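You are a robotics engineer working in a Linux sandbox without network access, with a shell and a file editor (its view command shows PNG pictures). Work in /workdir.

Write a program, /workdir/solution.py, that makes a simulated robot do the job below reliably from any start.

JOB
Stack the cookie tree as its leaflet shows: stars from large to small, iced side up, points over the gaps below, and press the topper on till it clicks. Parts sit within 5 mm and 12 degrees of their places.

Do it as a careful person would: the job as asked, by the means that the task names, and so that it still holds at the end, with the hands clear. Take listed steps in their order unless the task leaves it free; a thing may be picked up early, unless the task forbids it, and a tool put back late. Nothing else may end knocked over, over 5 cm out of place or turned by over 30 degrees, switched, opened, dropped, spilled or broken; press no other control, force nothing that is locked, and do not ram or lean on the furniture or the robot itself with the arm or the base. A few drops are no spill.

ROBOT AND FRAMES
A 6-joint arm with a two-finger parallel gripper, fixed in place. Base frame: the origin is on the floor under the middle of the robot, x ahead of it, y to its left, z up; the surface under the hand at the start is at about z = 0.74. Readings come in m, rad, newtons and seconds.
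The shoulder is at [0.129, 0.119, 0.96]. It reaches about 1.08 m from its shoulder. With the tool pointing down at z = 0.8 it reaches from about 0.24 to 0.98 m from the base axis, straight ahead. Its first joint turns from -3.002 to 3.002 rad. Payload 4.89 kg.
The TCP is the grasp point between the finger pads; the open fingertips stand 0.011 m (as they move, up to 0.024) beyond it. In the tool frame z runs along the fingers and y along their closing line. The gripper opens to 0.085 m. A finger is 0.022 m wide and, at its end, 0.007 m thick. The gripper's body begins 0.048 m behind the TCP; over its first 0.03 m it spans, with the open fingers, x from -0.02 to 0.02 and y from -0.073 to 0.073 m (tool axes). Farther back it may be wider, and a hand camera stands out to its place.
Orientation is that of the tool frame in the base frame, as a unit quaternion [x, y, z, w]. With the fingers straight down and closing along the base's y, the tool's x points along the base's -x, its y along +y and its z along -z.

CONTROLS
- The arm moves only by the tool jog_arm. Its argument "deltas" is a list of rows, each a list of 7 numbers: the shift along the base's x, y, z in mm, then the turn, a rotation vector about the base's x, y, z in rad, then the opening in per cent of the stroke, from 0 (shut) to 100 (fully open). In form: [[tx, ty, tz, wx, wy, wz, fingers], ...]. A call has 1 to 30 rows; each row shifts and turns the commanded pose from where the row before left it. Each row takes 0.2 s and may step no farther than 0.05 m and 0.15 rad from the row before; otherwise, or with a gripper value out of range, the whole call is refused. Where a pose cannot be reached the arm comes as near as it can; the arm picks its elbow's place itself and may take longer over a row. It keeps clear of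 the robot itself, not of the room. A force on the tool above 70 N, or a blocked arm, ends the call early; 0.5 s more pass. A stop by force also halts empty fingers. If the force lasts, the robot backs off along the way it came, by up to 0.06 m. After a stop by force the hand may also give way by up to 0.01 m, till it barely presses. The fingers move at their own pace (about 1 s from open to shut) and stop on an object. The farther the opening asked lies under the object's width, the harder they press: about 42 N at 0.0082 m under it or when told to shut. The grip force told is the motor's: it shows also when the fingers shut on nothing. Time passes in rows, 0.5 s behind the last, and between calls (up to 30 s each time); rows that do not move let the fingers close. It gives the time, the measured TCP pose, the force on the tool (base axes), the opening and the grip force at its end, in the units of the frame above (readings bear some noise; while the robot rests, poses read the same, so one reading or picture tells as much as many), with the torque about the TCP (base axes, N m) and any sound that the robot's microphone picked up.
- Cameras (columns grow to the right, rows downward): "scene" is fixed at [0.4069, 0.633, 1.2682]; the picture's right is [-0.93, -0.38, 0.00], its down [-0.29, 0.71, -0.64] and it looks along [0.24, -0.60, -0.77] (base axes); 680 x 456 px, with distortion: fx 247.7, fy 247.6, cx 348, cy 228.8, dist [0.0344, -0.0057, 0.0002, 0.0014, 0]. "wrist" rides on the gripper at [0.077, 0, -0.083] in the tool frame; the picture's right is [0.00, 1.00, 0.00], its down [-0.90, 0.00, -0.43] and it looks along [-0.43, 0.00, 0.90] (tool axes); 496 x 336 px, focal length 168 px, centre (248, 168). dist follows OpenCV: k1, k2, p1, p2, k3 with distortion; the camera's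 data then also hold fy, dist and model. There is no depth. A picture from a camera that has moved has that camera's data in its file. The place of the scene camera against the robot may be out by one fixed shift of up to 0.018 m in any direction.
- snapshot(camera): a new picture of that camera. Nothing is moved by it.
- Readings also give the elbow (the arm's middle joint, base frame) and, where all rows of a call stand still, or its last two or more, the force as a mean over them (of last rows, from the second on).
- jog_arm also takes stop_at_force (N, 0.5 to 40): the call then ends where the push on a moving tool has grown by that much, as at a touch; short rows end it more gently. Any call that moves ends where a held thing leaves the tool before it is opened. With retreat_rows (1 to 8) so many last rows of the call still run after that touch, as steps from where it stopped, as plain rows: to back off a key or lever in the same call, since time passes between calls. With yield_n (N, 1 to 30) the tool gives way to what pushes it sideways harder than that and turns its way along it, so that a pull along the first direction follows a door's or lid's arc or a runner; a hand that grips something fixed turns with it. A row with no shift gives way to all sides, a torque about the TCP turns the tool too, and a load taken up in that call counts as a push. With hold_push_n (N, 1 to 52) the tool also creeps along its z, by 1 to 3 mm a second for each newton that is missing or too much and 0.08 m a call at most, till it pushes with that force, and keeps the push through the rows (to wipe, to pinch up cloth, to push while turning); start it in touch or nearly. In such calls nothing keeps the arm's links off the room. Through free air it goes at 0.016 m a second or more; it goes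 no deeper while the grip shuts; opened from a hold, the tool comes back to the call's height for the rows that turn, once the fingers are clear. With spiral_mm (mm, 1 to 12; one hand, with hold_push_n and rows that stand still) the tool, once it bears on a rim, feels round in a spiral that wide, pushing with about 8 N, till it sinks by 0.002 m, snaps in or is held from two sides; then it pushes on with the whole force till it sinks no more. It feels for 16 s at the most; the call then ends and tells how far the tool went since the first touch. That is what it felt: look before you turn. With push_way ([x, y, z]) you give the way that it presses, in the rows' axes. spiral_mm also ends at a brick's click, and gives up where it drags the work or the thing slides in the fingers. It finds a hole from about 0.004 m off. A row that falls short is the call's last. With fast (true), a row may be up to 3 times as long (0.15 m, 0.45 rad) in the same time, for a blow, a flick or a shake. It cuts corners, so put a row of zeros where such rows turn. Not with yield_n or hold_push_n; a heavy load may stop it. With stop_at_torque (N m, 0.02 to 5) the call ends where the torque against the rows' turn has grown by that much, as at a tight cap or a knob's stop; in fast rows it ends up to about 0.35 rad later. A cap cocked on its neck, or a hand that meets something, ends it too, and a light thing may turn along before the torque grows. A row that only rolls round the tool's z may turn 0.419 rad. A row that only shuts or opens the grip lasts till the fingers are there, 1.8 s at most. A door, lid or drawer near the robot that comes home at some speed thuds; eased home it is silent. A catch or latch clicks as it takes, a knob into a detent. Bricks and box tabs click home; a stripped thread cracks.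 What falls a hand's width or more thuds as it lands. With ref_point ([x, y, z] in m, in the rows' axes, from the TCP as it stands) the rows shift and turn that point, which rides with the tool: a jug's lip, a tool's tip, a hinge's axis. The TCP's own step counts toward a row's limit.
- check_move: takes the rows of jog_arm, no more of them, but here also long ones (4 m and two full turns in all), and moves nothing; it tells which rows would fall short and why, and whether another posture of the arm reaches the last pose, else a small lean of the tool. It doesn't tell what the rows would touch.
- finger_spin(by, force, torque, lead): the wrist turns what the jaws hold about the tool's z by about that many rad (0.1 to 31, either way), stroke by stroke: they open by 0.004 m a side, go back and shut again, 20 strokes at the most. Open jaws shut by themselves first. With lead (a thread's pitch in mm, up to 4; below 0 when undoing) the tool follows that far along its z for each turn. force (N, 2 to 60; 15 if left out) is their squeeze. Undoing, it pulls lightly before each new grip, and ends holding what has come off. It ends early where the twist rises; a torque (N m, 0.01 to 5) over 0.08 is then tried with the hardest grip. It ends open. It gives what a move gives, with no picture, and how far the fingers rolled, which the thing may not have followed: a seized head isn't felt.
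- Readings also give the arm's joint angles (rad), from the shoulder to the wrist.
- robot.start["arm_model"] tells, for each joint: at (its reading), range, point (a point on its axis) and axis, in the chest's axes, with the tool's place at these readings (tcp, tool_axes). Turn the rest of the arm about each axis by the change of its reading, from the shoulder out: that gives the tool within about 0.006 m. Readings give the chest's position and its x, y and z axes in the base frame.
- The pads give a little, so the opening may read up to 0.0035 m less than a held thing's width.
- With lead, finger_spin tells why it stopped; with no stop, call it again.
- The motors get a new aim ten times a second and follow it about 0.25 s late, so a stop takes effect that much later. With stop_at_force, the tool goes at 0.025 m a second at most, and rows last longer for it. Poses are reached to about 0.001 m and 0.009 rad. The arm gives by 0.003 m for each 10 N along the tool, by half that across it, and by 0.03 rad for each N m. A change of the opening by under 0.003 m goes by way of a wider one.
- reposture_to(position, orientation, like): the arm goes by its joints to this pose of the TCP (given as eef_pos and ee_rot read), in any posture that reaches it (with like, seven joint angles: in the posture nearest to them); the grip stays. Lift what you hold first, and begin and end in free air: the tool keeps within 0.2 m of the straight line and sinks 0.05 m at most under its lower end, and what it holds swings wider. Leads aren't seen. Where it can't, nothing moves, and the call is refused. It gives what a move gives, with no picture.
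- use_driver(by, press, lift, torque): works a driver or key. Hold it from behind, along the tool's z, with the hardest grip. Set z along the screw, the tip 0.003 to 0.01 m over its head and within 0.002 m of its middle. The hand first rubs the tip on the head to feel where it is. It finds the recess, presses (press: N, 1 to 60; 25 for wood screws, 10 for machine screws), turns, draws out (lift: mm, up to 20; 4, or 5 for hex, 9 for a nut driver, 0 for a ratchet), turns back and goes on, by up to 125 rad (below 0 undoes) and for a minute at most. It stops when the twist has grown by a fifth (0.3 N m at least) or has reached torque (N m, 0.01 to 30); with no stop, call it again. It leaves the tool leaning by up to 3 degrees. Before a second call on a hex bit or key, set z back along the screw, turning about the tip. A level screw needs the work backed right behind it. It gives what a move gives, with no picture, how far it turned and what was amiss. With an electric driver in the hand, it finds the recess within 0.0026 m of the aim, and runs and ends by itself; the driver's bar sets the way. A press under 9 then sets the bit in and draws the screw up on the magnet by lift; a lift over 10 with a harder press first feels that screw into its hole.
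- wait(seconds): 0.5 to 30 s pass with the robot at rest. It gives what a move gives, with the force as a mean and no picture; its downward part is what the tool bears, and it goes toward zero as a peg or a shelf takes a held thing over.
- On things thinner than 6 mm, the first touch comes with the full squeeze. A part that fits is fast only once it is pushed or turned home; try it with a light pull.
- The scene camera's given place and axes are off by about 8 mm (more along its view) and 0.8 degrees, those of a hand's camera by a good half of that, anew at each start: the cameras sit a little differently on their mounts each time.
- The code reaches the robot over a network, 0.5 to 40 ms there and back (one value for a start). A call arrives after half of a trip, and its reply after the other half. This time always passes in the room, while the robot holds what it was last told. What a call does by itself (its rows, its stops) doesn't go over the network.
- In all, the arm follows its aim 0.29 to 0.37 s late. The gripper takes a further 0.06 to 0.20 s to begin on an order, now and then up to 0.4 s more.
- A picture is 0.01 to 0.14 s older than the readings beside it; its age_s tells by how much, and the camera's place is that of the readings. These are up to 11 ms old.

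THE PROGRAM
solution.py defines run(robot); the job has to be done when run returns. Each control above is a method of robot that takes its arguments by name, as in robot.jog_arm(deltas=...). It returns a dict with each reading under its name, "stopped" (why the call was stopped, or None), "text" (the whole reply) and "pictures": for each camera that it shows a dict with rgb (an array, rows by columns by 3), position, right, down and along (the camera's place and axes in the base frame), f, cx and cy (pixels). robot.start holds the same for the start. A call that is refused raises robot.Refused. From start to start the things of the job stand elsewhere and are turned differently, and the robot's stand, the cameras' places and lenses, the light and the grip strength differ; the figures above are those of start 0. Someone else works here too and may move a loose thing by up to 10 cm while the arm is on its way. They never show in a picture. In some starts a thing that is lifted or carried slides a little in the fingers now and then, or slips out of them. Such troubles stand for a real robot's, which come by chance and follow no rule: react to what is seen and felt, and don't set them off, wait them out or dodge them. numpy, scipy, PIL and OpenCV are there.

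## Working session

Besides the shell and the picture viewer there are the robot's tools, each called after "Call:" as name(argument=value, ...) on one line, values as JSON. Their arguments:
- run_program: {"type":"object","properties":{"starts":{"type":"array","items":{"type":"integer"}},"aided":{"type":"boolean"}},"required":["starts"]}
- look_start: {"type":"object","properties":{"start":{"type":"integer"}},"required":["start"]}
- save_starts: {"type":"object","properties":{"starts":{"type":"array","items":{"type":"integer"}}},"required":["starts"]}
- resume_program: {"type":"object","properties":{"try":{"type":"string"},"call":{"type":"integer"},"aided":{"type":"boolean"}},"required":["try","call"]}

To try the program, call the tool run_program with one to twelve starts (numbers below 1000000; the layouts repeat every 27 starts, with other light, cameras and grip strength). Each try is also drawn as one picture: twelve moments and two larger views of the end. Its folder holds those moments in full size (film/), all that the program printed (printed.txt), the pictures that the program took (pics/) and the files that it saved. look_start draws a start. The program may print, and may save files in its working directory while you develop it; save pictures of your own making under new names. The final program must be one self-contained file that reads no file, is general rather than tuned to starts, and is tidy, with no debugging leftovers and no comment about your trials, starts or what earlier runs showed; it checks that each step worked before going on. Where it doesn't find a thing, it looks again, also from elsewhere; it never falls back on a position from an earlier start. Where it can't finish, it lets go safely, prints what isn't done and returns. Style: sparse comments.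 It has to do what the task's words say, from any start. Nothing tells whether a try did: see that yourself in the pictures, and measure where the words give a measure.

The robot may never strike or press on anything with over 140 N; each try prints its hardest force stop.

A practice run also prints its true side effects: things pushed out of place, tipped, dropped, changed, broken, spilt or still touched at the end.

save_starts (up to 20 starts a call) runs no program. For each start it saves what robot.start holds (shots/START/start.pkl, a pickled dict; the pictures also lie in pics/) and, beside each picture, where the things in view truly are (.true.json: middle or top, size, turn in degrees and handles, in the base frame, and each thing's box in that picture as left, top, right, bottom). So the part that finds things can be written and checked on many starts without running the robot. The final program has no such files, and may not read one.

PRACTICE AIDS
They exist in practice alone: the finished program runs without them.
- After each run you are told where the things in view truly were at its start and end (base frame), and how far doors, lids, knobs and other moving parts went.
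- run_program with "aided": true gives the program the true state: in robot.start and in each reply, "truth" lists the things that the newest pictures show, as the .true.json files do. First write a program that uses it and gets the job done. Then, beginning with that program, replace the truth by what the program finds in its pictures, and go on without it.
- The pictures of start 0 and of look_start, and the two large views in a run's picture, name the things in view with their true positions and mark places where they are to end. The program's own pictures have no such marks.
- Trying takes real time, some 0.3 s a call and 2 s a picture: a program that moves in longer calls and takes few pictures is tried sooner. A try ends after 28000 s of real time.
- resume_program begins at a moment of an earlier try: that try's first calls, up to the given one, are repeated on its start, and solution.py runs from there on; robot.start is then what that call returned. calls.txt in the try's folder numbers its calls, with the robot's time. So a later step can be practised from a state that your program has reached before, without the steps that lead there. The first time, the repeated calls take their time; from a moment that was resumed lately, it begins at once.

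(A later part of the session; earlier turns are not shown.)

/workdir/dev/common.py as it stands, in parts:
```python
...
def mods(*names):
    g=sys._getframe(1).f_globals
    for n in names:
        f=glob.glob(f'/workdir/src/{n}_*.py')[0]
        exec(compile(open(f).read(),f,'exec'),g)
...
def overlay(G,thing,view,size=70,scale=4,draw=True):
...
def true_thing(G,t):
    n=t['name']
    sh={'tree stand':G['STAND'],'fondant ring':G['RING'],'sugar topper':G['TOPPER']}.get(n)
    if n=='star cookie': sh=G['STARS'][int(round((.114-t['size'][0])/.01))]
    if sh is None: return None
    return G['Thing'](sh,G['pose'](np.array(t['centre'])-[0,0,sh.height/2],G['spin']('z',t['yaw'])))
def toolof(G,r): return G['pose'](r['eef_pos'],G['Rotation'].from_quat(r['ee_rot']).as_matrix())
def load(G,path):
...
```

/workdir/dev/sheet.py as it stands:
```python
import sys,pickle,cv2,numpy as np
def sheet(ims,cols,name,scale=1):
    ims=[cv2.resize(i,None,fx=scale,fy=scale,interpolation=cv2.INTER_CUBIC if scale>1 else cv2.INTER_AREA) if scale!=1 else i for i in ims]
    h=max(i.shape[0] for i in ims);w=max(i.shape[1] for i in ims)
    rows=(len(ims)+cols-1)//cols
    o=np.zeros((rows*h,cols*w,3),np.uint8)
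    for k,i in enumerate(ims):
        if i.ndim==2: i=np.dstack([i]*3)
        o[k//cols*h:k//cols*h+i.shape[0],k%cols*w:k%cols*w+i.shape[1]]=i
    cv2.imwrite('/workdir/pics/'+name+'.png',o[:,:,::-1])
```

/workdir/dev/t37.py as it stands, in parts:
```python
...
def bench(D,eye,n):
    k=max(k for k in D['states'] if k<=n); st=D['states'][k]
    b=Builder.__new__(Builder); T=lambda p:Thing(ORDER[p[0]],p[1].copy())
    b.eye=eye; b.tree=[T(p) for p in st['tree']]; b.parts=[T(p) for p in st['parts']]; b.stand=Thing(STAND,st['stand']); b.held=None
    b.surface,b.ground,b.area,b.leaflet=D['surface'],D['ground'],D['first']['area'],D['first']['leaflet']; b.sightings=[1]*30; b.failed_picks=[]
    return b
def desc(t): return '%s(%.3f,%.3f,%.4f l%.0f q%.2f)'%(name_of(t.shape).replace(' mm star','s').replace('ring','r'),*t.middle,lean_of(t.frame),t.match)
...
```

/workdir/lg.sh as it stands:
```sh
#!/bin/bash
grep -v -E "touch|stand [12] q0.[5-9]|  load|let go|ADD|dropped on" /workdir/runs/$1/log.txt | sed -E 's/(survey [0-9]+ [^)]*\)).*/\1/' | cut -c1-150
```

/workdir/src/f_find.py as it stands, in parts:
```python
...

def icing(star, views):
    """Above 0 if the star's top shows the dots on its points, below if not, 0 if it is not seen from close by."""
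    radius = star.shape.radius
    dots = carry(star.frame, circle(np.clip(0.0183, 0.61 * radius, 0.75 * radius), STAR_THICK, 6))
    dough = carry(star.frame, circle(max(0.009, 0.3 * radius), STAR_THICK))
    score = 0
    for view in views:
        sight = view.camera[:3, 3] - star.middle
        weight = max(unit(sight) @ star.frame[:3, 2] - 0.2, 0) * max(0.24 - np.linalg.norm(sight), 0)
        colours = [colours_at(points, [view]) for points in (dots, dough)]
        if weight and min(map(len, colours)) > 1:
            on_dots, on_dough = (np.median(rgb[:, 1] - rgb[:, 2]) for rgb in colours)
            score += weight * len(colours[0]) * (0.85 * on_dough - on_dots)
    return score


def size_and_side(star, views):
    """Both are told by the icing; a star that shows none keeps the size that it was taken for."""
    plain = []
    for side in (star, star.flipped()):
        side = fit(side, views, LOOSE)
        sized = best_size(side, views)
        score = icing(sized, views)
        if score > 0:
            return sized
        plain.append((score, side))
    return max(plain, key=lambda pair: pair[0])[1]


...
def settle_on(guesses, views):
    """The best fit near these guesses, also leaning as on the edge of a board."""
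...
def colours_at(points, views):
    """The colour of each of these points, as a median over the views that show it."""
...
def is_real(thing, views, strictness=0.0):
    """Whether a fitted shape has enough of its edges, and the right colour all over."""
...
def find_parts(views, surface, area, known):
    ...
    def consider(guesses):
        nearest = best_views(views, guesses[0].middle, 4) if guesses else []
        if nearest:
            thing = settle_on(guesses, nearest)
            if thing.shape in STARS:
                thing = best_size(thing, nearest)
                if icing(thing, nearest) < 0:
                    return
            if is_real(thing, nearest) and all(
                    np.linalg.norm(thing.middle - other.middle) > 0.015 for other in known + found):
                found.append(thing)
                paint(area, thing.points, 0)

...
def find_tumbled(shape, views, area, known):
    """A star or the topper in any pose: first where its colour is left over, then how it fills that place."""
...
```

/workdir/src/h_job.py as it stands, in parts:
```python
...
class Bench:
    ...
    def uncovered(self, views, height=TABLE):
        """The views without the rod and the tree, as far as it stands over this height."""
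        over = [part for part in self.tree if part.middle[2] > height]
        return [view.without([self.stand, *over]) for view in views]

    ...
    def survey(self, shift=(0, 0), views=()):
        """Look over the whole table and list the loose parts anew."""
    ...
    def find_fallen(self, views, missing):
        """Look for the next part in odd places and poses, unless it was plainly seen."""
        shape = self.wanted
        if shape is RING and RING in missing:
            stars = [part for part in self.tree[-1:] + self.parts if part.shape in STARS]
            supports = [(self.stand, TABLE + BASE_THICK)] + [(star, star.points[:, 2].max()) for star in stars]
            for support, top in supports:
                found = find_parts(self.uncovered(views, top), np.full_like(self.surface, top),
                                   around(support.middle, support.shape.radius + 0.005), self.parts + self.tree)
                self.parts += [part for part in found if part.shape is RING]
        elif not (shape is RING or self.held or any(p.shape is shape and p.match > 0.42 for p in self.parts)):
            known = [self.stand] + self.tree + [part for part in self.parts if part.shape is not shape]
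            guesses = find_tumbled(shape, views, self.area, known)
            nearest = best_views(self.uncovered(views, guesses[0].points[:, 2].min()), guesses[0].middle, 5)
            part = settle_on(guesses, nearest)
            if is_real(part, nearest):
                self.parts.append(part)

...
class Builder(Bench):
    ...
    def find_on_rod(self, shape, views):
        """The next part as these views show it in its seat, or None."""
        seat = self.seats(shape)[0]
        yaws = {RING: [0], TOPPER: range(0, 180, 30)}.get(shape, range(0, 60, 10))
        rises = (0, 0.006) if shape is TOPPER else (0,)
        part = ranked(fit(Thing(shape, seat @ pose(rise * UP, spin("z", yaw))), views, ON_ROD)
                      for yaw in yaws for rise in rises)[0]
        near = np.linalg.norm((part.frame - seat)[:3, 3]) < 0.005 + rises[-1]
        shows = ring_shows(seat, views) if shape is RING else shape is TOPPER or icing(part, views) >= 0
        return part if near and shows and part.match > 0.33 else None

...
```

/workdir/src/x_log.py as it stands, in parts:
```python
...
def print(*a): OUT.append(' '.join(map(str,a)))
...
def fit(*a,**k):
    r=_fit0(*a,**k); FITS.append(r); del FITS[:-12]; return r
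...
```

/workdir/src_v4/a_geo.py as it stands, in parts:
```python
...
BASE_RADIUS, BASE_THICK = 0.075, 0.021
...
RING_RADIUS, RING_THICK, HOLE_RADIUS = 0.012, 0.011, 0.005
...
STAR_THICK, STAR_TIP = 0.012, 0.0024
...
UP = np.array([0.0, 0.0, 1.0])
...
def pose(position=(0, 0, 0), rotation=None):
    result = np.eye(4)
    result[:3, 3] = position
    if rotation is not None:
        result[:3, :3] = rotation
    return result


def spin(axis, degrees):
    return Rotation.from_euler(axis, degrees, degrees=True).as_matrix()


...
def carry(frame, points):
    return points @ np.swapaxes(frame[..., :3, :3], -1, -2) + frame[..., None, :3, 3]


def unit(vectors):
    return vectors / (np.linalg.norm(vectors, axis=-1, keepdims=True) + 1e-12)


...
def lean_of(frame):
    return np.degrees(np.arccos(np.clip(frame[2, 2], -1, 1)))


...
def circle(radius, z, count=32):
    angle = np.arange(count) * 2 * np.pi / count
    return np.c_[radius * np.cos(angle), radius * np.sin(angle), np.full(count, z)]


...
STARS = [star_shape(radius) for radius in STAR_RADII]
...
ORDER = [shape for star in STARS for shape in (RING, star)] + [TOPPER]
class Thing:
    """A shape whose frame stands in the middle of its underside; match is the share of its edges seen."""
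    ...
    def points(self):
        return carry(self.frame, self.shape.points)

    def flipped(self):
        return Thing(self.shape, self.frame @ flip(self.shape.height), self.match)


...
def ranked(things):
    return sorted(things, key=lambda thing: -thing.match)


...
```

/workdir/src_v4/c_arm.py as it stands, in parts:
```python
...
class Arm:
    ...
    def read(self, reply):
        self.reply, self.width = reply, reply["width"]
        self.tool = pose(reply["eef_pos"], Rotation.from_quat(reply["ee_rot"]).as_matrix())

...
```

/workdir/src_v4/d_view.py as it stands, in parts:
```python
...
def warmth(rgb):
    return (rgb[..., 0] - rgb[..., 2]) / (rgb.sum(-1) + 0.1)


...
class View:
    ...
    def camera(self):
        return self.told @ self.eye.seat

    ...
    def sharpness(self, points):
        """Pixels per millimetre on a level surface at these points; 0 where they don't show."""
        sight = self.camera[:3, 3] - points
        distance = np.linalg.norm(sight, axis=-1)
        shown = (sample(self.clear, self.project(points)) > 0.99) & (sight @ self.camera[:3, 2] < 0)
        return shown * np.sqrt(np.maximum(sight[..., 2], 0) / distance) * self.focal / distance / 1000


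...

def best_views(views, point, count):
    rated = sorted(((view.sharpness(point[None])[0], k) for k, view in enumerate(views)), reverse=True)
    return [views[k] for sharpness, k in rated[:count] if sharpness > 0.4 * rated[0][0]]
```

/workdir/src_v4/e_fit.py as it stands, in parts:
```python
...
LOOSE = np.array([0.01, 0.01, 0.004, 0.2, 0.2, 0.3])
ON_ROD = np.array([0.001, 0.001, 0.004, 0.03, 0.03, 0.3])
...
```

Call:
run_program(starts=[39,40,41,42,44,45,46,47,48,49], aided=true)

```text
start 39: the program ran to its end; ended at 895 s after 495 calls; force stops 0; side effects: none; picture: runs/025_start39/film.png
truly, at the start (base frame, m): tree stand middle [0.742, 0.151, 0.849], turned -93.0 degrees; fondant ring middle [0.563, 0.321, 0.745], turned -123.0 degrees; star cookie middle [0.97, 0.449, 0.752], turned 46.0 degrees; fondant ring middle [0.715, 0.493, 0.753], turned -88.0 degrees; star cookie middle [0.802, -0.283, 0.75], turned -175.0 degrees; fondant ring middle [0.871, 0.168, 0.745], turned 157.0 degrees; star cookie middle [0.884, 0.015, 0.754], turned -180.0 degrees; fondant ring middle [0.674, 0.353, 0.753], turned -35.0 degrees; star cookie middle [0.55, 0.413, 0.746], turned 116.0 degrees; fondant ring middle [0.685, -0.248, 0.75], turned 151.0 degrees; star cookie middle [0.551, -0.006, 0.746], turned -161.0 degrees; fondant ring middle [0.916, -0.059, 0.753], turned -17.0 degrees; star cookie middle [0.771, 0.332, 0.754], turned -54.0 degrees; fondant ring middle [0.649, -0.147, 0.751], turned 84.0 degrees; star cookie middle [0.829, 0.51, 0.754], turned 62.0 degrees; fondant ring middle [0.711, -0.31, 0.745], turned -25.0 degrees
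truly, at the end (base frame, m): tree stand middle [0.742, 0.151, 0.849], turned -93.0 degrees; star cookie middle [0.744, 0.151, 0.779], turned 30.0 degrees; star cookie middle [0.743, 0.152, 0.802], turned -120.0 degrees; fondant ring middle [0.743, 0.151, 0.927], turned 83.0 degrees; star cookie middle [0.742, 0.151, 0.824], turned 150.0 degrees; star cookie middle [0.743, 0.152, 0.847], turned 60.0 degrees; star cookie middle [0.742, 0.151, 0.87], turned -150.0 degrees; star cookie middle [0.742, 0.151, 0.893], turned -60.0 degrees; star cookie middle [0.743, 0.151, 0.916], turned 30.0 degrees; star cookie middle [0.743, 0.152, 0.939], turned -180.0 degrees; sugar topper middle [0.742, 0.151, 0.97], turned -90.0 degrees
[495 895s] END 17 cpu 50

start 40: the program ran to its end; ended at 820 s after 442 calls; force stops 0; side effects: none; picture: runs/025_start40/film.png
truly, at the start (base frame, m): tree stand middle [0.635, 0.043, 0.849], turned -95.0 degrees; fondant ring middle [0.516, 0.362, 0.75], turned 121.0 degrees; star cookie middle [0.81, 0.476, 0.753], turned 125.0 degrees; fondant ring middle [0.654, 0.359, 0.753], turned 20.0 degrees; star cookie middle [0.879, -0.286, 0.751], turned -168.0 degrees; fondant ring middle [0.575, 0.21, 0.753], turned 24.0 degrees; star cookie middle [0.759, -0.128, 0.754], turned -64.0 degrees; fondant ring middle [0.933, 0.311, 0.745], turned 10.0 degrees; star cookie middle [0.598, 0.46, 0.752], turned 180.0 degrees; fondant ring middle [0.466, -0.269, 0.745], turned -148.0 degrees; star cookie middle [0.593, -0.184, 0.754], turned -19.0 degrees; fondant ring middle [0.513, 0.08, 0.745], turned 11.0 degrees; star cookie middle [0.791, 0.065, 0.746], turned 180.0 degrees; fondant ring middle [0.488,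 0.012, 0.745], turned 118.0 degrees; star cookie middle [0.487, 0.171, 0.746], turned -11.0 degrees; fondant ring middle [0.749, -0.244, 0.753], turned -133.0 degrees
truly, at the end (base frame, m): tree stand middle [0.635, 0.044, 0.849], turned -95.0 degrees; star cookie middle [0.636, 0.044, 0.779], turned 89.0 degrees; star cookie middle [0.635, 0.044, 0.802], turned -120.0 degrees; star cookie middle [0.636, 0.044, 0.824], turned -30.0 degrees; star cookie middle [0.635, 0.043, 0.847], turned 121.0 degrees; star cookie middle [0.635, 0.044, 0.87], turned 30.0 degrees; star cookie middle [0.635, 0.044, 0.893], turned 119.0 degrees; star cookie middle [0.636, 0.044, 0.916], turned -30.0 degrees; star cookie middle [0.636, 0.044, 0.939], turned 0.0 degrees; sugar topper middle [0.635, 0.044, 0.97], turned 90.0 degrees
[442 820s] END 17 cpu 42

start 41: the program ran to its end; ended at 889 s after 463 calls; force stops 0; side effects: none; picture: runs/025_start41/film.png
truly, at the start (base frame, m): tree stand middle [0.682, 0.144, 0.849], turned -176.0 degrees; fondant ring middle [0.578, 0.577, 0.745], turned 160.0 degrees; star cookie middle [0.882, 0.499, 0.754], turned 72.0 degrees; fondant ring middle [0.765, 0.327, 0.753], turned -98.0 degrees; star cookie middle [0.851, -0.162, 0.754], turned 118.0 degrees; fondant ring middle [0.462, 0.213, 0.745], turned 135.0 degrees; star cookie middle [0.844, 0.029, 0.754], turned -154.0 degrees; fondant ring middle [0.628, 0.02, 0.753], turned -36.0 degrees; star cookie middle [0.725, 0.411, 0.754], turned 50.0 degrees; fondant ring middle [0.559, 0.088, 0.745], turned -6.0 degrees; star cookie middle [0.725, -0.292, 0.746], turned -107.0 degrees; fondant ring middle [0.871, -0.279, 0.745], turned 170.0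 degrees; star cookie middle [0.826, 0.155, 0.746], turned 27.0 degrees; fondant ring middle [0.731, -0.06, 0.753], turned -103.0 degrees; star cookie middle [0.46, 0.415, 0.746], turned 129.0 degrees; fondant ring middle [0.536, -0.058, 0.745], turned -128.0 degrees
truly, at the end (base frame, m): tree stand middle [0.682, 0.144, 0.849], turned -176.0 degrees; star cookie middle [0.683, 0.144, 0.779], turned 30.0 degrees; star cookie middle [0.682, 0.144, 0.802], turned 180.0 degrees; star cookie middle [0.682, 0.143, 0.824], turned -151.0 degrees; star cookie middle [0.682, 0.143, 0.847], turned 0.0 degrees; star cookie middle [0.683, 0.143, 0.87], turned -90.0 degrees; fondant ring middle [0.683, 0.143, 0.904], turned -150.0 degrees; star cookie middle [0.683, 0.143, 0.893], turned -60.0 degrees; fondant ring middle [0.682, 0.144, 0.927], turned -89.0 degrees; star cookie middle [0.683, 0.143, 0.916], turned 90.0 degrees; star cookie middle [0.682, 0.144, 0.939], turned 179.0 degrees; sugar topper middle [0.682, 0.144, 0.97], turned 90.0 degrees
Trying again: stopped in row 10: the held thing left the tool.
[463 889s] END 17 cpu 46

start 42: the program ran to its end; ended at 270 s after 138 calls; force stops 0; side effects: none; picture: runs/025_start42/film.png
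truly, at the start (base frame, m): tree stand middle [0.584, 0.134, 0.849], turned 0.0 degrees; fondant ring middle [0.73, 0.461, 0.753], turned -49.0 degrees; star cookie middle [0.731, 0.548, 0.751], turned -176.0 degrees; fondant ring middle [0.511, 0.526, 0.751], turned 160.0 degrees; star cookie middle [0.42, -0.056, 0.746], turned -44.0 degrees; fondant ring middle [0.641, 0.509, 0.753], turned 172.0 degrees; star cookie middle [0.725, -0.09, 0.754], turned -49.0 degrees; fondant ring middle [0.42, 0.211, 0.745], turned -149.0 degrees; star cookie middle [0.728, 0.318, 0.754], turned 3.0 degrees; fondant ring middle [0.469, 0.171, 0.745], turned 29.0 degrees; star cookie middle [0.632, -0.292, 0.752], turned 169.0 degrees; fondant ring middle [0.623, -0.098, 0.753], turned -71.0 degrees; star cookie middle [0.412, 0.463, 0.746], turned -34.0 degrees; fondant ring middle [0.61, -0.178, 0.753], turned -14.0 degrees; star cookie middle [0.628, 0.331, 0.754], turned -37.0 degrees; fondant ring middle [0.625, -0.017, 0.753], turned 147.0 degrees
truly, at the end (base frame, m): tree stand middle [0.584, 0.134, 0.849], turned 0.0 degrees; fondant ring middle [0.73, 0.461, 0.753], turned -49.0 degrees; star cookie middle [0.585, 0.133, 0.779], turned 150.0 degrees; fondant ring middle [0.511, 0.526, 0.751], turned 160.0 degrees; star cookie middle [0.42, -0.056, 0.746], turned -44.0 degrees; fondant ring middle [0.641, 0.509, 0.753], turned 172.0 degrees; star cookie middle [0.725, -0.09, 0.754], turned -49.0 degrees; fondant ring middle [0.42, 0.211, 0.745], turned -149.0 degrees; star cookie middle [0.728, 0.318, 0.754], turned 3.0 degrees; star cookie middle [0.632, -0.292, 0.752], turned 169.0 degrees; fondant ring middle [0.623, -0.098, 0.753], turned -71.0 degrees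; star cookie middle [0.412, 0.463, 0.746], turned -34.0 degrees; fondant ring middle [0.61, -0.178, 0.753], turned -14.0 degrees; star cookie middle [0.628, 0.331, 0.754], turned -37.0 degrees; fondant ring middle [0.625, -0.017, 0.753], turned 147.0 degrees; star cookie middle [0.752, 0.187, 0.746], turned -63.0 degrees
Not done: no 114 mm star was found within reach. Not on the tree: 114 mm star, ring, 104 mm star, ring, 94 mm star, ring, 84 mm star, ring, 74 mm star, ring, 64 mm star, ring, 54 mm star, ring, 44 mm 
[138 270s] END 1 cpu 43

start 44: the program ran to its end; ended at 790 s after 424 calls; force stops 0; side effects: none; picture: runs/025_start44/film.png
truly, at the start (base frame, m): tree stand middle [0.7, 0.24, 0.849], turned -90.0 degrees; fondant ring middle [0.615, 0.547, 0.753], turned 35.0 degrees; star cookie middle [0.74, 0.55, 0.754], turned -177.0 degrees; fondant ring middle [0.543, 0.239, 0.745], turned -3.0 degrees; star cookie middle [0.863, -0.074, 0.754], turned 42.0 degrees; fondant ring middle [0.678, 0.712, 0.745], turned -48.0 degrees; star cookie middle [0.857, 0.253, 0.746], turned -4.0 degrees; fondant ring middle [0.592, 0.188, 0.745], turned -178.0 degrees; star cookie middle [0.854, 0.371, 0.754], turned 178.0 degrees; fondant ring middle [0.839, 0.169, 0.745], turned 149.0 degrees; star cookie middle [0.691, -0.031, 0.754], turned 8.0 degrees; fondant ring middle [0.503, 0.179, 0.745], turned 104.0 degrees; star cookie middle [0.618, 0.415, 0.754], turned 106.0 degrees; fondant ring middle [0.826, 0.089, 0.753], turned -166.0 degrees; star cookie middle [0.715, 0.433, 0.754], turned -90.0 degrees; fondant ring middle [0.681, -0.124, 0.753], turned 27.0 degrees
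truly, at the end (base frame, m): tree stand middle [0.7, 0.24, 0.849], turned -90.0 degrees; star cookie middle [0.701, 0.239, 0.779], turned 150.0 degrees; star cookie middle [0.701, 0.24, 0.802], turned 60.0 degrees; star cookie middle [0.701, 0.24, 0.824], turned -90.0 degrees; star cookie middle [0.7, 0.239, 0.847], turned -120.0 degrees; star cookie middle [0.7, 0.239, 0.87], turned 30.0 degrees; star cookie middle [0.7, 0.239, 0.893], turned 119.0 degrees; star cookie middle [0.7, 0.239, 0.916], turned -150.0 degrees; star cookie middle [0.7, 0.239, 0.939], turned 0.0 degrees; sugar topper middle [0.7, 0.24, 0.97], turned 90.0 degrees
[424 790s] END 17 cpu 45

start 45: the program ran to its end; ended at 889 s after 497 calls; force stops 0; side effects: none; picture: runs/025_start45/film.png
truly, at the start (base frame, m): tree stand middle [0.6, 0.04, 0.849], turned -90.0 degrees; fondant ring middle [0.42, 0.157, 0.745], turned 142.0 degrees; star cookie middle [0.747, 0.385, 0.754], turned 57.0 degrees; fondant ring middle [0.629, 0.299, 0.753], turned -58.0 degrees; star cookie middle [0.745, -0.353, 0.752], turned 115.0 degrees; fondant ring middle [0.486, 0.175, 0.751], turned 1.0 degrees; star cookie middle [0.749, -0.097, 0.754], turned -104.0 degrees; fondant ring middle [0.727, 0.016, 0.745], turned 127.0 degrees; star cookie middle [0.687, 0.199, 0.754], turned 107.0 degrees; fondant ring middle [0.646, -0.122, 0.753], turned 81.0 degrees; star cookie middle [0.432, -0.31, 0.746], turned 148.0 degrees; fondant ring middle [0.738, -0.223, 0.753], turned 79.0 degrees; star cookie middle [0.437, 0.082, 0.746], turned -85.0 degrees; fondant ring middle [0.584, -0.131, 0.753], turned 101.0 degrees; star cookie middle [0.618, 0.422, 0.754], turned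 -34.0 degrees; fondant ring middle [0.435, -0.054, 0.745], turned 150.0 degrees
truly, at the end (base frame, m): tree stand middle [0.549, 0.07, 0.849], turned -90.0 degrees; fondant ring middle [0.55, 0.069, 0.881], turned 153.0 degrees; star cookie middle [0.55, 0.07, 0.779], turned 30.0 degrees; star cookie middle [0.55, 0.07, 0.802], turned 180.0 degrees; fondant ring middle [0.55, 0.07, 0.927], turned 2.0 degrees; star cookie middle [0.551, 0.07, 0.824], turned -91.0 degrees; fondant ring middle [0.55, 0.07, 0.859], turned 119.0 degrees; star cookie middle [0.55, 0.07, 0.847], turned 119.0 degrees; star cookie middle [0.55, 0.07, 0.87], turned -150.0 degrees; star cookie middle [0.55, 0.07, 0.893], turned -119.0 degrees; star cookie middle [0.55, 0.07, 0.916], turned -90.0 degrees; fondant ring middle [0.55, 0.07, 0.904], turned 169.0 degrees; star cookie middle [0.55, 0.07, 0.939], turned 120.0 degrees; sugar topper middle [0.549, 0.07, 0.97], turned 90.0 degrees
Trying again: the stand was moved.
[497 888s] END 17 cpu 48

start 46: the program ran to its end; ended at 892 s after 509 calls; force stops 0; side effects: none; picture: runs/025_start46/film.png
truly, at the start (base frame, m): tree stand middle [0.731, 0.203, 0.849], turned -87.0 degrees; fondant ring middle [0.935, 0.433, 0.753], turned -10.0 degrees; star cookie middle [0.896, 0.253, 0.75], turned -99.0 degrees; fondant ring middle [0.751, 0.611, 0.745], turned -127.0 degrees; star cookie middle [0.832, -0.187, 0.754], turned 49.0 degrees; fondant ring middle [0.581, 0.552, 0.745], turned -57.0 degrees; star cookie middle [0.79, 0.007, 0.754], turned -87.0 degrees; fondant ring middle [0.519, 0.278, 0.745], turned -115.0 degrees; star cookie middle [0.528, 0.461, 0.746], turned 100.0 degrees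; fondant ring middle [0.939, 0.121, 0.745], turned -117.0 degrees; star cookie middle [0.59, -0.021, 0.754], turned -19.0 degrees; fondant ring middle [0.592, 0.231, 0.745], turned 80.0 degrees; star cookie middle [0.81, 0.438, 0.754], turned 2.0 degrees; fondant ring middle [0.566, -0.15, 0.751], turned -175.0 degrees; star cookie middle [0.932, 0.513, 0.754], turned -140.0 degrees; fondant ring middle [0.647, -0.15, 0.753], turned -34.0 degrees
truly, at the end (base frame, m): tree stand middle [0.731, 0.203, 0.849], turned -87.0 degrees; fondant ring middle [0.731, 0.203, 0.927], turned 27.0 degrees; star cookie middle [0.731, 0.203, 0.779], turned -150.0 degrees; star cookie middle [0.732, 0.202, 0.802], turned 120.0 degrees; star cookie middle [0.732, 0.204, 0.824], turned -90.0 degrees; star cookie middle [0.732, 0.204, 0.847], turned 61.0 degrees; star cookie middle [0.731, 0.204, 0.87], turned -30.0 degrees; star cookie middle [0.732, 0.204, 0.893], turned 0.0 degrees; star cookie middle [0.732, 0.203, 0.916], turned -150.0 degrees; star cookie middle [0.732, 0.204, 0.939], turned -60.0 degrees; sugar topper middle [0.731, 0.203, 0.97], turned 90.0 degrees
Trying again: stopped in row 7: the held thing left the tool.
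[509 892s] END 17 cpu 50

start 47: the program ran to its end; ended at 268 s after 133 calls; force stops 0; side effects: none; picture: runs/025_start47/film.png
truly, at the start (base frame, m): tree stand middle [0.569, 0.182, 0.849], turned -93.0 degrees; fondant ring middle [0.58, 0.448, 0.753], turned 82.0 degrees; star cookie middle [0.793, 0.574, 0.754], turned -118.0 degrees; fondant ring middle [0.59, 0.335, 0.753], turned 132.0 degrees; star cookie middle [0.409, -0.023, 0.746], turned -99.0 degrees; fondant ring middle [0.455, 0.441, 0.745], turned -127.0 degrees; star cookie middle [0.657, 0.008, 0.754], turned 158.0 degrees; fondant ring middle [0.738, 0.217, 0.745], turned -19.0 degrees; star cookie middle [0.724, 0.409, 0.754], turned -133.0 degrees; fondant ring middle [0.685, 0.255, 0.745], turned 153.0 degrees; star cookie middle [0.817, -0.132, 0.751], turned 140.0 degrees; fondant ring middle [0.541, -0.081, 0.753], turned 69.0 degrees; star cookie middle [0.66, 0.645, 0.746], turned 158.0 degrees; fondant ring middle [0.734, 0.124, 0.745], turned -106.0 degrees; star cookie middle [0.403, 0.515, 0.746], turned 75.0 degrees; fondant ring middle [0.599, -0.132, 0.753], turned -158.0 degrees
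truly, at the end (base frame, m): tree stand middle [0.569, 0.182, 0.849], turned -93.0 degrees; fondant ring middle [0.58, 0.448, 0.753], turned 82.0 degrees; star cookie middle [0.569, 0.182, 0.779], turned -150.0 degrees; fondant ring middle [0.59, 0.335, 0.753], turned 132.0 degrees; star cookie middle [0.409, -0.023, 0.746], turned -99.0 degrees; fondant ring middle [0.455, 0.441, 0.745], turned -127.0 degrees; star cookie middle [0.657, 0.008, 0.754], turned 158.0 degrees; fondant ring middle [0.738, 0.217, 0.745], turned -19.0 degrees; star cookie middle [0.724, 0.409, 0.754], turned -133.0 degrees; fondant ring middle [0.685, 0.255, 0.745], turned 153.0 degrees; star cookie middle [0.817, -0.132, 0.751], turned 140.0 degrees; fondant ring middle [0.541, -0.081, 0.753], turned 69.0 degrees; star cookie middle [0.66, 0.645, 0.746], turned 158.0 degrees; fondant ring middle [0.734, 0.124, 0.745], turned -106.0 degrees; star cookie middle [0.403, 0.515, 0.746], turned 75.0 degrees; star cookie middle [0.413, 0.307, 0.746], turned 34.0 degrees
Not done: no 114 mm star was found within reach. Not on the tree: 114 mm star, ring, 104 mm star, ring, 94 mm star, ring, 84 mm star, ring, 74 mm star, ring, 64 mm star, ring, 54 mm star, ring, 44 mm 
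[133 268s] END 1 cpu 44

start 48: the program ran to its end; ended at 873 s after 476 calls; force stops 0; side effects: none; picture: runs/025_start48/film.png
truly, at the start (base frame, m): tree stand middle [0.68, 0.1, 0.849], turned -86.0 degrees; fondant ring middle [0.835, 0.375, 0.753], turned 94.0 degrees; star cookie middle [0.938, 0.421, 0.751], turned -7.0 degrees; fondant ring middle [0.469, 0.322, 0.745], turned -171.0 degrees; star cookie middle [0.933, -0.277, 0.751], turned -172.0 degrees; fondant ring middle [0.871, 0.17, 0.745], turned 62.0 degrees; star cookie middle [0.817, -0.063, 0.754], turned 58.0 degrees; fondant ring middle [0.607, 0.245, 0.75], turned 110.0 degrees; star cookie middle [0.843, 0.283, 0.754], turned -11.0 degrees; fondant ring middle [0.548, -0.041, 0.745], turned -63.0 degrees; star cookie middle [0.725, -0.24, 0.754], turned 9.0 degrees; fondant ring middle [0.826, 0.078, 0.745], turned 30.0 degrees; star cookie middle [0.738, 0.256, 0.754], turned -150.0 degrees; fondant ring middle [0.637, -0.275, 0.753], turned 57.0 degrees; star cookie middle [0.745, 0.379, 0.754], turned -85.0 degrees; fondant ring middle [0.544, -0.165, 0.745], turned 115.0 degrees
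truly, at the end (base frame, m): tree stand middle [0.68, 0.1, 0.849], turned -86.0 degrees; star cookie middle [0.681, 0.099, 0.779], turned -30.0 degrees; star cookie middle [0.68, 0.101, 0.802], turned -120.0 degrees; star cookie middle [0.68, 0.1, 0.824], turned 90.0 degrees; star cookie middle [0.68, 0.1, 0.847], turned 60.0 degrees; star cookie middle [0.68, 0.099, 0.87], turned 30.0 degrees; fondant ring middle [0.68, 0.1, 0.927], turned 30.0 degrees; star cookie middle [0.68, 0.099, 0.893], turned 180.0 degrees; star cookie middle [0.679, 0.1, 0.916], turned -90.0 degrees; star cookie middle [0.68, 0.099, 0.939], turned 180.0 degrees; sugar topper middle [0.68, 0.1, 0.97], turned 90.0 degrees
Trying again: the ring is not where it was.
[476 873s] END 17 cpu 50

start 49: the program ran to its end; ended at 941 s after 517 calls; force stops 0; side effects: none; picture: runs/025_start49/film.png
truly, at the start (base frame, m): tree stand middle [0.681, 0.047, 0.849], turned -84.0 degrees; fondant ring middle [0.868, 0.49, 0.745], turned 84.0 degrees; star cookie middle [0.869, 0.347, 0.754], turned 134.0 degrees; fondant ring middle [0.816, 0.086, 0.745], turned 152.0 degrees; star cookie middle [0.912, -0.265, 0.754], turned 149.0 degrees; fondant ring middle [0.598, 0.194, 0.75], turned 155.0 degrees; star cookie middle [0.866, -0.037, 0.75], turned 83.0 degrees; fondant ring middle [0.552, 0.371, 0.745], turned 144.0 degrees; star cookie middle [0.835, 0.21, 0.754], turned -14.0 degrees; fondant ring middle [0.78, -0.105, 0.753], turned 39.0 degrees; star cookie middle [0.675, -0.294, 0.754], turned -27.0 degrees; fondant ring middle [0.78, -0.419, 0.745], turned -89.0 degrees; star cookie middle [0.529, -0.054, 0.746], turned 113.0 degrees; fondant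 ring middle [0.664, -0.158, 0.753], turned -20.0 degrees; star cookie middle [0.715, 0.254, 0.754], turned -48.0 degrees; fondant ring middle [0.609, -0.135, 0.75], turned 84.0 degrees
truly, at the end (base frame, m): tree stand middle [0.604, 0.058, 0.849], turned -84.0 degrees; star cookie middle [0.604, 0.058, 0.779], turned 90.0 degrees; star cookie middle [0.604, 0.059, 0.802], turned 180.0 degrees; star cookie middle [0.604, 0.057, 0.824], turned 30.0 degrees; star cookie middle [0.603, 0.058, 0.847], turned 60.0 degrees; star cookie middle [0.604, 0.058, 0.87], turned 31.0 degrees; star cookie middle [0.603, 0.058, 0.893], turned 119.0 degrees; star cookie middle [0.603, 0.058, 0.916], turned -30.0 degrees; star cookie middle [0.603, 0.058, 0.939], turned -60.0 degrees; sugar topper middle [0.604, 0.058, 0.97], turned 90.0 degrees
Trying again: the stand was moved.
Trying again: the stand was moved.
[517 941s] END 17 cpu 54
```

```bash
cd /workdir; ./lg.sh 025_start42 | head -14; ./lg.sh 025_start47 | head -14; cat > dev/t53.py <<'E'
from t37 import *
import t37; globals().update(vars(t37))
ims=[]
for run in ('025_start42','025_start47'):
    D,eye=load(G,f'/workdir/runs/{run}/D.pkl'); row=[]
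    for p in [p for p in D['pics'] if p['level']==1 and not p['held'] and p['stage'] in(['add'],['take_stock'])][:4]:
        v=p['view']; S=STARS[0]
        seat=pose(p['stand'][:3,3]+(BASE_THICK+RING_THICK)*UP)
        t=ranked(fit(Thing(S,seat@pose(rotation=spin('z',y))),[v],ON_ROD) for y in range(0,60,10))[0]; r=S.radius
        dots=carry(t.frame, circle(0.61*r, STAR_THICK, 6)); dough=carry(t.frame, circle(0.3*r, STAR_THICK))
        a,b=colours_at(dots,[v]),colours_at(dough,[v])
        print(run,p['n'],'%.2f'%t.match,np.round(a[:,1]-a[:,2],2),np.round(np.percentile(b[:,1]-b[:,2],[10,50,90]),2),np.linalg.norm(v.camera[:3,3]-t.middle).round(3),'%.1f'%(icing(t,[v])*1e3))
        row.append(overlay(G,t,v,110,3,False))
    ims.append(np.hstack(row))
cv2.imwrite('/workdir/pics/s6.png',np.vstack(ims)[...,::-1])
E
OMP_NUM_THREADS=1 python dev/t53.py
```

```text
[24 40s] keen 0.65
[24 40s] survey 17 r(0.624,-0.100,0.7480 l5 q1.12)
[30 65s]   take r(0.469,0.171,0.7400 l0 q1.11) TRUE d[0. 0. 1.] tilt 0 size 24
[34 72s]   fetched True style 34 24 1 ang [ 17. -34.   0.] w 0.0231 off [-0.6  0.  -0.9]
[47 98s]   inspect True 1 r(0.584,0.133,0.7622 l1 q1.06) q1.06 dyaw -1.4 dz 1.2
[54 113s]   take 114s(0.731,0.547,0.7454 l6 q0.99) TRUE d[-0.  0.  0.] tilt 6 size 114
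[61 122s]   fetched True style 20 61 1 ang [ 36. -17.  -5.] w 0.0607 off [-0.2  0.   0.8]
[74 148s]   inspect False 1 114s(0.583,0.133,0.7737 l0 q0.81) q0.81 dyaw -0.5 dz 1.7
[81 159s]   inspect False 2 114s(0.584,0.133,0.7731 l0 q0.78) q0.78 dyaw -0.5 dz 1.1
[95 181s] survey 15 r(0.625,-0.017,0.7481 l2 q1.18)
[109 210s] survey 15 r(0.731,0.461,0.7477 l5 q1.19)
[123 237s] survey 15 r(0.421,0.211,0.7397 l4 q1.17)
[137 262s] survey 15 r(0.731,0.461,0.7479 l5 q1.24)
Not done: no 114 mm star was found within reach. Not on the tree: 114 mm star, ring, 104 mm star, ring, 94 mm star, ring, 84 mm star, ring, 74 mm star
[24 39s] keen 0.73
[24 39s] survey 17 r(0.454,0.440,0.7420 l4 q0.98)
[30 65s]   take r(0.599,-0.132,0.7480 l0 q0.93) TRUE d[0. 0. 1.] tilt 0 size 24
[34 72s]   fetched True style 34 24 1 ang [-15. -34.  -0.] w 0.0236 off [ 0.4  0.  -0. ]
[45 95s]   inspect True 1 r(0.568,0.181,0.7627 l1 q0.90) q0.90 dyaw 0.6 dz 1.7
[52 111s]   take 114s(0.793,0.573,0.7482 l9 q0.86) TRUE d[-0. -0.  0.] tilt 9 size 114
[58 119s]   fetched True style 20 61 1 ang [ 35. -15.  -7.] w 0.0609 off [0.3 0.  1.2]
[69 143s]   inspect False 1 114s(0.568,0.182,0.7735 l0 q0.67) q0.67 dyaw -0.0 dz 1.5
[76 154s]   stand 2 q0.49 [0.4 0.1]
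[76 154s]   inspect False 2 114s(0.568,0.181,0.7731 l0 q0.65) q0.65 dyaw -0.2 dz 1.1
[90 177s] survey 15 r(0.734,0.125,0.7401 l5 q0.99)
[104 206s] survey 15 r(0.738,0.217,0.7402 l5 q1.02)
[118 234s] survey 15 r(0.734,0.125,0.7399 l7 q1.05)
[132 259s] survey 15 r(0.738,0.217,0.7398 l9 q1.01)
025_start42 74 0.81 [0.14 0.12 0.13 0.12 0.13 0.14] [0.12 0.15 0.16] 0.216 -0.3
025_start47 69 0.67 [0.16 0.14 0.14 0.14 0.14 0.16] [0.14 0.16 0.17] 0.206 -0.5
```

```bash
cd /workdir && cat > dev/t54.py <<'E'
from common import *
mods('a','b','c','d','e','f','g','h'); G=globals()
def stats(star,view):
    r=star.shape.radius; d=np.clip(0.0183,0.61*r,0.75*r)
    line=star.shape.lines[0][0]; line=np.vstack([line*s+np.roll(line,1,0)*(1-s) for s in (.2,.5,.8)])
    a,b,c=[colours_at(carry(star.frame,p),[view]) for p in (circle(d,STAR_THICK,6),circle(max(0.009,0.3*r),STAR_THICK),line)]
    if min(len(a),len(b))<2: return [np.nan]*3
    gb=lambda c:np.median(c[:,1]-c[:,2])
    return gb(a)/gb(b), np.median(warmth(c))/np.median(warmth(b)), gb(c)/gb(b)
rows=[]
for f in sorted(glob.glob('/workdir/runs/02[0-5]*/D.pkl'))[int(sys.argv[1])::2]:
    try: D,eye=load(G,f)
    except Exception: continue
    for p in D['pics']:
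        v=p['view']
        if p.get('held') or 'level' not in p or p['stage'][-1] not in('fetch','add','take_stock'): continue
        for t in p['truth'] or []:
            if t['name']!='star cookie' or 12<t['tilt']<168: continue
            s=true_thing(G,t)
            if s.shape is not ORDER[min(p['level'],16)]: continue
            sight=v.camera[:3,3]-s.middle; d=np.linalg.norm(sight)
            if d>.24 or sight[2]/d<.3: continue
            ontree=t['centre'][2]>.77
            s=ranked(fit(Thing(s.shape,s.frame@pose(rotation=spin('z',y))),[v],ON_ROD if ontree else LOOSE) for y in ((0,) if t['tilt']<20 else range(0,60,10)))[0]
            rows.append((f[14:-6],ontree,t['tilt']>90,eye.keen,STARS.index(s.shape),d,s.match,*stats(s,v)))
pickle.dump(rows,open('/tmp/t54_%s.pkl'%sys.argv[1],'wb'))
E
(OMP_NUM_THREADS=1 python dev/t54.py 0 & OMP_NUM_THREADS=1 python dev/t54.py 1; wait); python - <<'E'
import pickle,numpy as np
np.set_printoptions(precision=2,suppress=True,linewidth=150)
rows=sum([pickle.load(open(f'/tmp/t54_{k}.pkl','rb')) for k in (0,1)],[])
for on in (0,1):
  for fl in (0,1):
    R=np.array([r[3:] for r in rows if r[1]==on and r[2]==fl and r[6]>.3]).reshape(-1,7)
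    if len(R): print('tree',on,'flipped',fl,len(R)); print(np.nanpercentile(R[:,4:],[0,2,10,50,90,98,100],axis=0).T)
for r in sorted([r for r in rows if not r[1] and not r[2] and r[6]>.3],key=lambda r:-r[7])[:8]: print(r[0],np.array(r[3:]))
print(sorted({(r[0],round(r[3],2)) for r in rows if r[2]}))
E
```

```text
tree 0 flipped 0 391
[[0.09 0.15 0.19 0.38 0.67 0.74 0.81]
 [0.08 0.22 0.26 0.32 0.37 0.4  0.47]
 [0.24 0.27 0.32 0.39 0.47 0.5  0.52]]
tree 0 flipped 1 13
[[0.94 0.95 0.98 1.   1.05 1.05 1.06]
 [0.87 0.87 0.89 0.94 0.95 0.95 0.95]
 [0.87 0.88 0.89 0.94 0.97 0.99 1.  ]]
tree 1 flipped 0 179
[[0.2  0.23 0.28 0.68 0.84 0.88 0.9 ]
 [0.17 0.27 0.31 0.37 0.42 0.44 0.46]
 [0.32 0.39 0.45 0.5  0.57 0.61 0.63]]
tree 1 flipped 1 1
[[1.1  1.1  1.1  1.1  1.1  1.1  1.1 ]
 [0.94 0.94 0.94 0.94 0.94 0.94 0.94]
 [1.04 1.04 1.04 1.04 1.04 1.04 1.04]]
025_start47 [0.73 0.   0.19 0.86 0.81 0.35 0.39]
025_start42 [0.65 0.   0.2  1.   0.78 0.4  0.44]
022_start6 [0.73 1.   0.19 0.66 0.78 0.43 0.47]
024_start32 [0.7  1.   0.2  1.08 0.77 0.39 0.39]
024_start37 [0.7  0.   0.19 0.94 0.75 0.4  0.43]
022_start6 [0.73 0.   0.19 0.69 0.75 0.42 0.47]
022_start6 [0.73 0.   0.19 0.77 0.74 0.38 0.41]
022_start6 [0.73 1.   0.19 0.67 0.74 0.43 0.46]
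[('020_start0', 1.0), ('021_start4', 1.0), ('022_start4', np.float64(1.0)), ('022_start6', np.float64(0.73))]
```

```bash
cd /workdir && python - <<'E'
s=open('src/f_find.py').read()
a=s.index('def icing('); b=s.index('def size_and_side')
s=s[:a]+'''def icing(star, views):
    """How plainly the star's top shows its white line, and its dots: below 0 if not, 0 if it is not seen closely."""
    radius, outline = star.shape.radius, star.shape.lines[0][0]
    marks = [np.vstack([share * outline + (1 - share) * np.roll(outline, 1, axis=0) for share in (0.2, 0.5, 0.8)]),
             circle(np.clip(0.0183, 0.61 * radius, 0.75 * radius), STAR_THICK, 6),
             circle(max(0.009, 0.3 * radius), STAR_THICK)]
    score = np.zeros(2)
    for view in views:
        sight = view.camera[:3, 3] - star.middle
        weight = max(unit(sight) @ star.frame[:3, 2] - 0.2, 0) * max(0.24 - np.linalg.norm(sight), 0)
        on_line, on_dots, on_dough = (colours_at(carry(star.frame, points), [view]) for points in marks)
        if weight and min(len(on_line), len(on_dots), len(on_dough)) > 1:
            white = 0.7 * np.median(warmth(on_dough)) - np.median(warmth(on_line))
            red = 0.88 * np.median(on_dough @ [0, 1, -1]) - np.median(on_dots @ [0, 1, -1])
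            score += weight * len(on_dots) * np.array([white, red])
    return score


'''+s[b:]
s=s.replace("        score = icing(sized, views)\n","        score = icing(sized, views).min()\n")
s=s.replace("if icing(thing, nearest) < 0:","if icing(thing, nearest)[0] < 0:")
open('src/f_find.py','w').write(s)
s=open('src/h_job.py').read()
s=s.replace("icing(part, views) >= 0","icing(part, views)[0] >= 0")
s=s.replace("guesses[0].points[:, 2].min()), guesses[0].middle, 5)","guesses[0].points[:, 2].min()), guesses[0].points, 5)")
open('src/h_job.py','w').write(s)
s=open('src/d_view.py').read()
s=s.replace('''def best_views(views, point, count):
    rated = sorted(((view.sharpness(point[None])[0], k) for k, view in enumerate(views)), reverse=True)''','''def best_views(views, points, count):
    rated = sorted(((view.sharpness(np.atleast_2d(points)).mean(), k) for k, view in enumerate(views)), reverse=True)''')
open('src/d_view.py','w').write(s)
E
cat > dev/t55.py <<'E'
from t37 import *
import t37; globals().update(vars(t37))
for run,n0,n1 in (('025_start42',78,95),('025_start47',73,90)):
    D,eye=load(G,f'/workdir/runs/{run}/D.pkl'); V=[p['view'] for p in D['pics'] if n0<n1 and n0+1<=p['n']<=n1]
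    b=bench(D,eye,n0); b.turn=90.; b.look_at=lambda *a:[]
    print(len(V),desc(b.find_on_rod(STARS[0],V[:2])),icing(b.find_on_rod(STARS[0],V[:2]),V[:2])*1e3)
    b.survey(views=V); print([desc(p) for p in b.parts if p.shape is STARS[0]])
E
OMP_NUM_THREADS=1 python dev/t55.py
cat > dev/t56.py <<'E'
# size_and_side on the last two fetch views, starting from the right and from the wrong side
from t37 import *
import t37; globals().update(vars(t37))
for f in sorted(glob.glob('/workdir/runs/02[0-5]*/D.pkl'))[int(sys.argv[1])::2]:
    try: D,eye=load(G,f)
    except Exception: continue
    P=D['pics']; out=''; M=[]
    for i in range(1,len(P)-1):
        if P[i]['stage'][-1]=='fetch'==P[i-1]['stage'][-1] and P[i+1]['stage'][-1]!='fetch' and P[i]['level']%2:
            V=[P[i-1]['view'],P[i]['view']]; tool=toolof(G,P[i]['reply'])
            for t in P[i]['truth'] or []:
                if t['name']!='star cookie' or 12<t['tilt']<168 or np.linalg.norm((t['centre']-tool[:3,3])[:2])>.045: continue
                s=true_thing(G,t); s=ranked(fit(Thing(s.shape,s.frame@pose(rotation=spin('z',y))),V,LOOSE) for y in ((0,) if t['tilt']<20 else range(0,60,10)))[0]
                r=[size_and_side(x,V) for x in (s,s.flipped())]
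                ok=all(x.shape is s.shape and (lean_of(x.frame)>90)==(t['tilt']>90) for x in r)
                out+=('F' if t['tilt']>90 else '.') if ok else 'X'
                if t['tilt']<90: M.append(icing(s,V)*1e3)
    if M: print(f[14:-6],'%.2f'%eye.keen,out,np.min(M,0).round(1))
E
(OMP_NUM_THREADS=1 python dev/t56.py 0 & OMP_NUM_THREADS=1 python dev/t56.py 1; wait) | sort
```

```text
9 114s(0.584,0.133,0.7791 l0 q0.79) [14.6459  0.8504]
[]
9 114s(0.568,0.181,0.7791 l0 q0.65) [18.7544  1.0085]
[]
020_start0 1.00 .F.... [45.8 53.6]
020_start16 1.00 ..... [43.4 36. ]
020_start4 1.00 ..... [47.  50.3]
021_start4 1.00 ........ [41.  49.2]
022_start23 0.98 ... [38.1 40. ]
022_start4 1.00 ............ [43.8 48.5]
022_start6 0.73 ............. [32.2 15.6]
024_start28 0.85 ..... [24.7 14.2]
024_start29 0.88 ..... [37.3 30.3]
024_start30 0.89 ..... [41.5 33. ]
024_start32 0.70 ...... [26.2 15.9]
024_start34 0.86 .... [37.2 23.2]
024_start35 0.92 ..... [53.4 49.8]
024_start37 0.70 ..... [37.8 19.4]
024_start38 0.86 ...... [42.3 39.1]
025_start39 0.74 ..... [47.5 25.8]
025_start40 0.91 ...... [36.3 31.1]
025_start41 0.84 ...... [42.4 30.7]
025_start44 1.00 ..... [46.5 67. ]
025_start45 0.90 ...... [38.5 32.4]
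025_start46 0.95 ....... [31.9 27.6]
025_start48 0.85 ...... [34.8 28.9]
025_start49 0.67 ....... [29.9 17.1]
```

```bash
cd /workdir && cat >> dev/t55.py <<'E'
    known=[b.stand]+b.tree+b.parts
    g=find_tumbled(STARS[0],V,b.area,known); print([desc(x) for x in g[:3]])
    nearest=best_views(b.uncovered(V,g[0].points[:,2].min()),g[0].points,5); print(len(nearest))
    p=settle_on(g,nearest); print(desc(p),is_real(p,nearest))
    rgb=colours_at(carry(p.frame,circle(0.009, STAR_THICK * (1 + p.frame[2, 2]) / 2)),nearest); print(len(rgb),np.mean(warmth(rgb)>.07))
E
OMP_NUM_THREADS=1 python dev/t55.py
```

```text
9 114s(0.584,0.133,0.7791 l0 q0.79) [14.6459  0.8504]
[]
['114s(0.584,0.133,0.7787 l3 q0.00)', '114s(0.585,0.133,0.7776 l4 q0.00)', '114s(0.585,0.133,0.7779 l4 q0.00)']
3
114s(0.584,0.133,0.7789 l0 q0.80) False
0 nan
9 114s(0.568,0.181,0.7791 l0 q0.65) [18.7544  1.0085]
[]
['114s(0.569,0.181,0.7779 l3 q0.00)', '114s(0.569,0.182,0.7787 l3 q0.00)', '114s(0.569,0.182,0.7782 l2 q0.00)']
3
114s(0.568,0.182,0.7791 l0 q0.68) False
1 1.0
numpy/_core/fromnumeric.py:3860: RuntimeWarning: Mean of empty slice.
  return _methods._mean(a, axis=axis, dtype=dtype,
numpy/_core/_methods.py:144: RuntimeWarning: invalid value encountered in scalar divide
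  ret = ret.dtype.type(ret / rcount)
```

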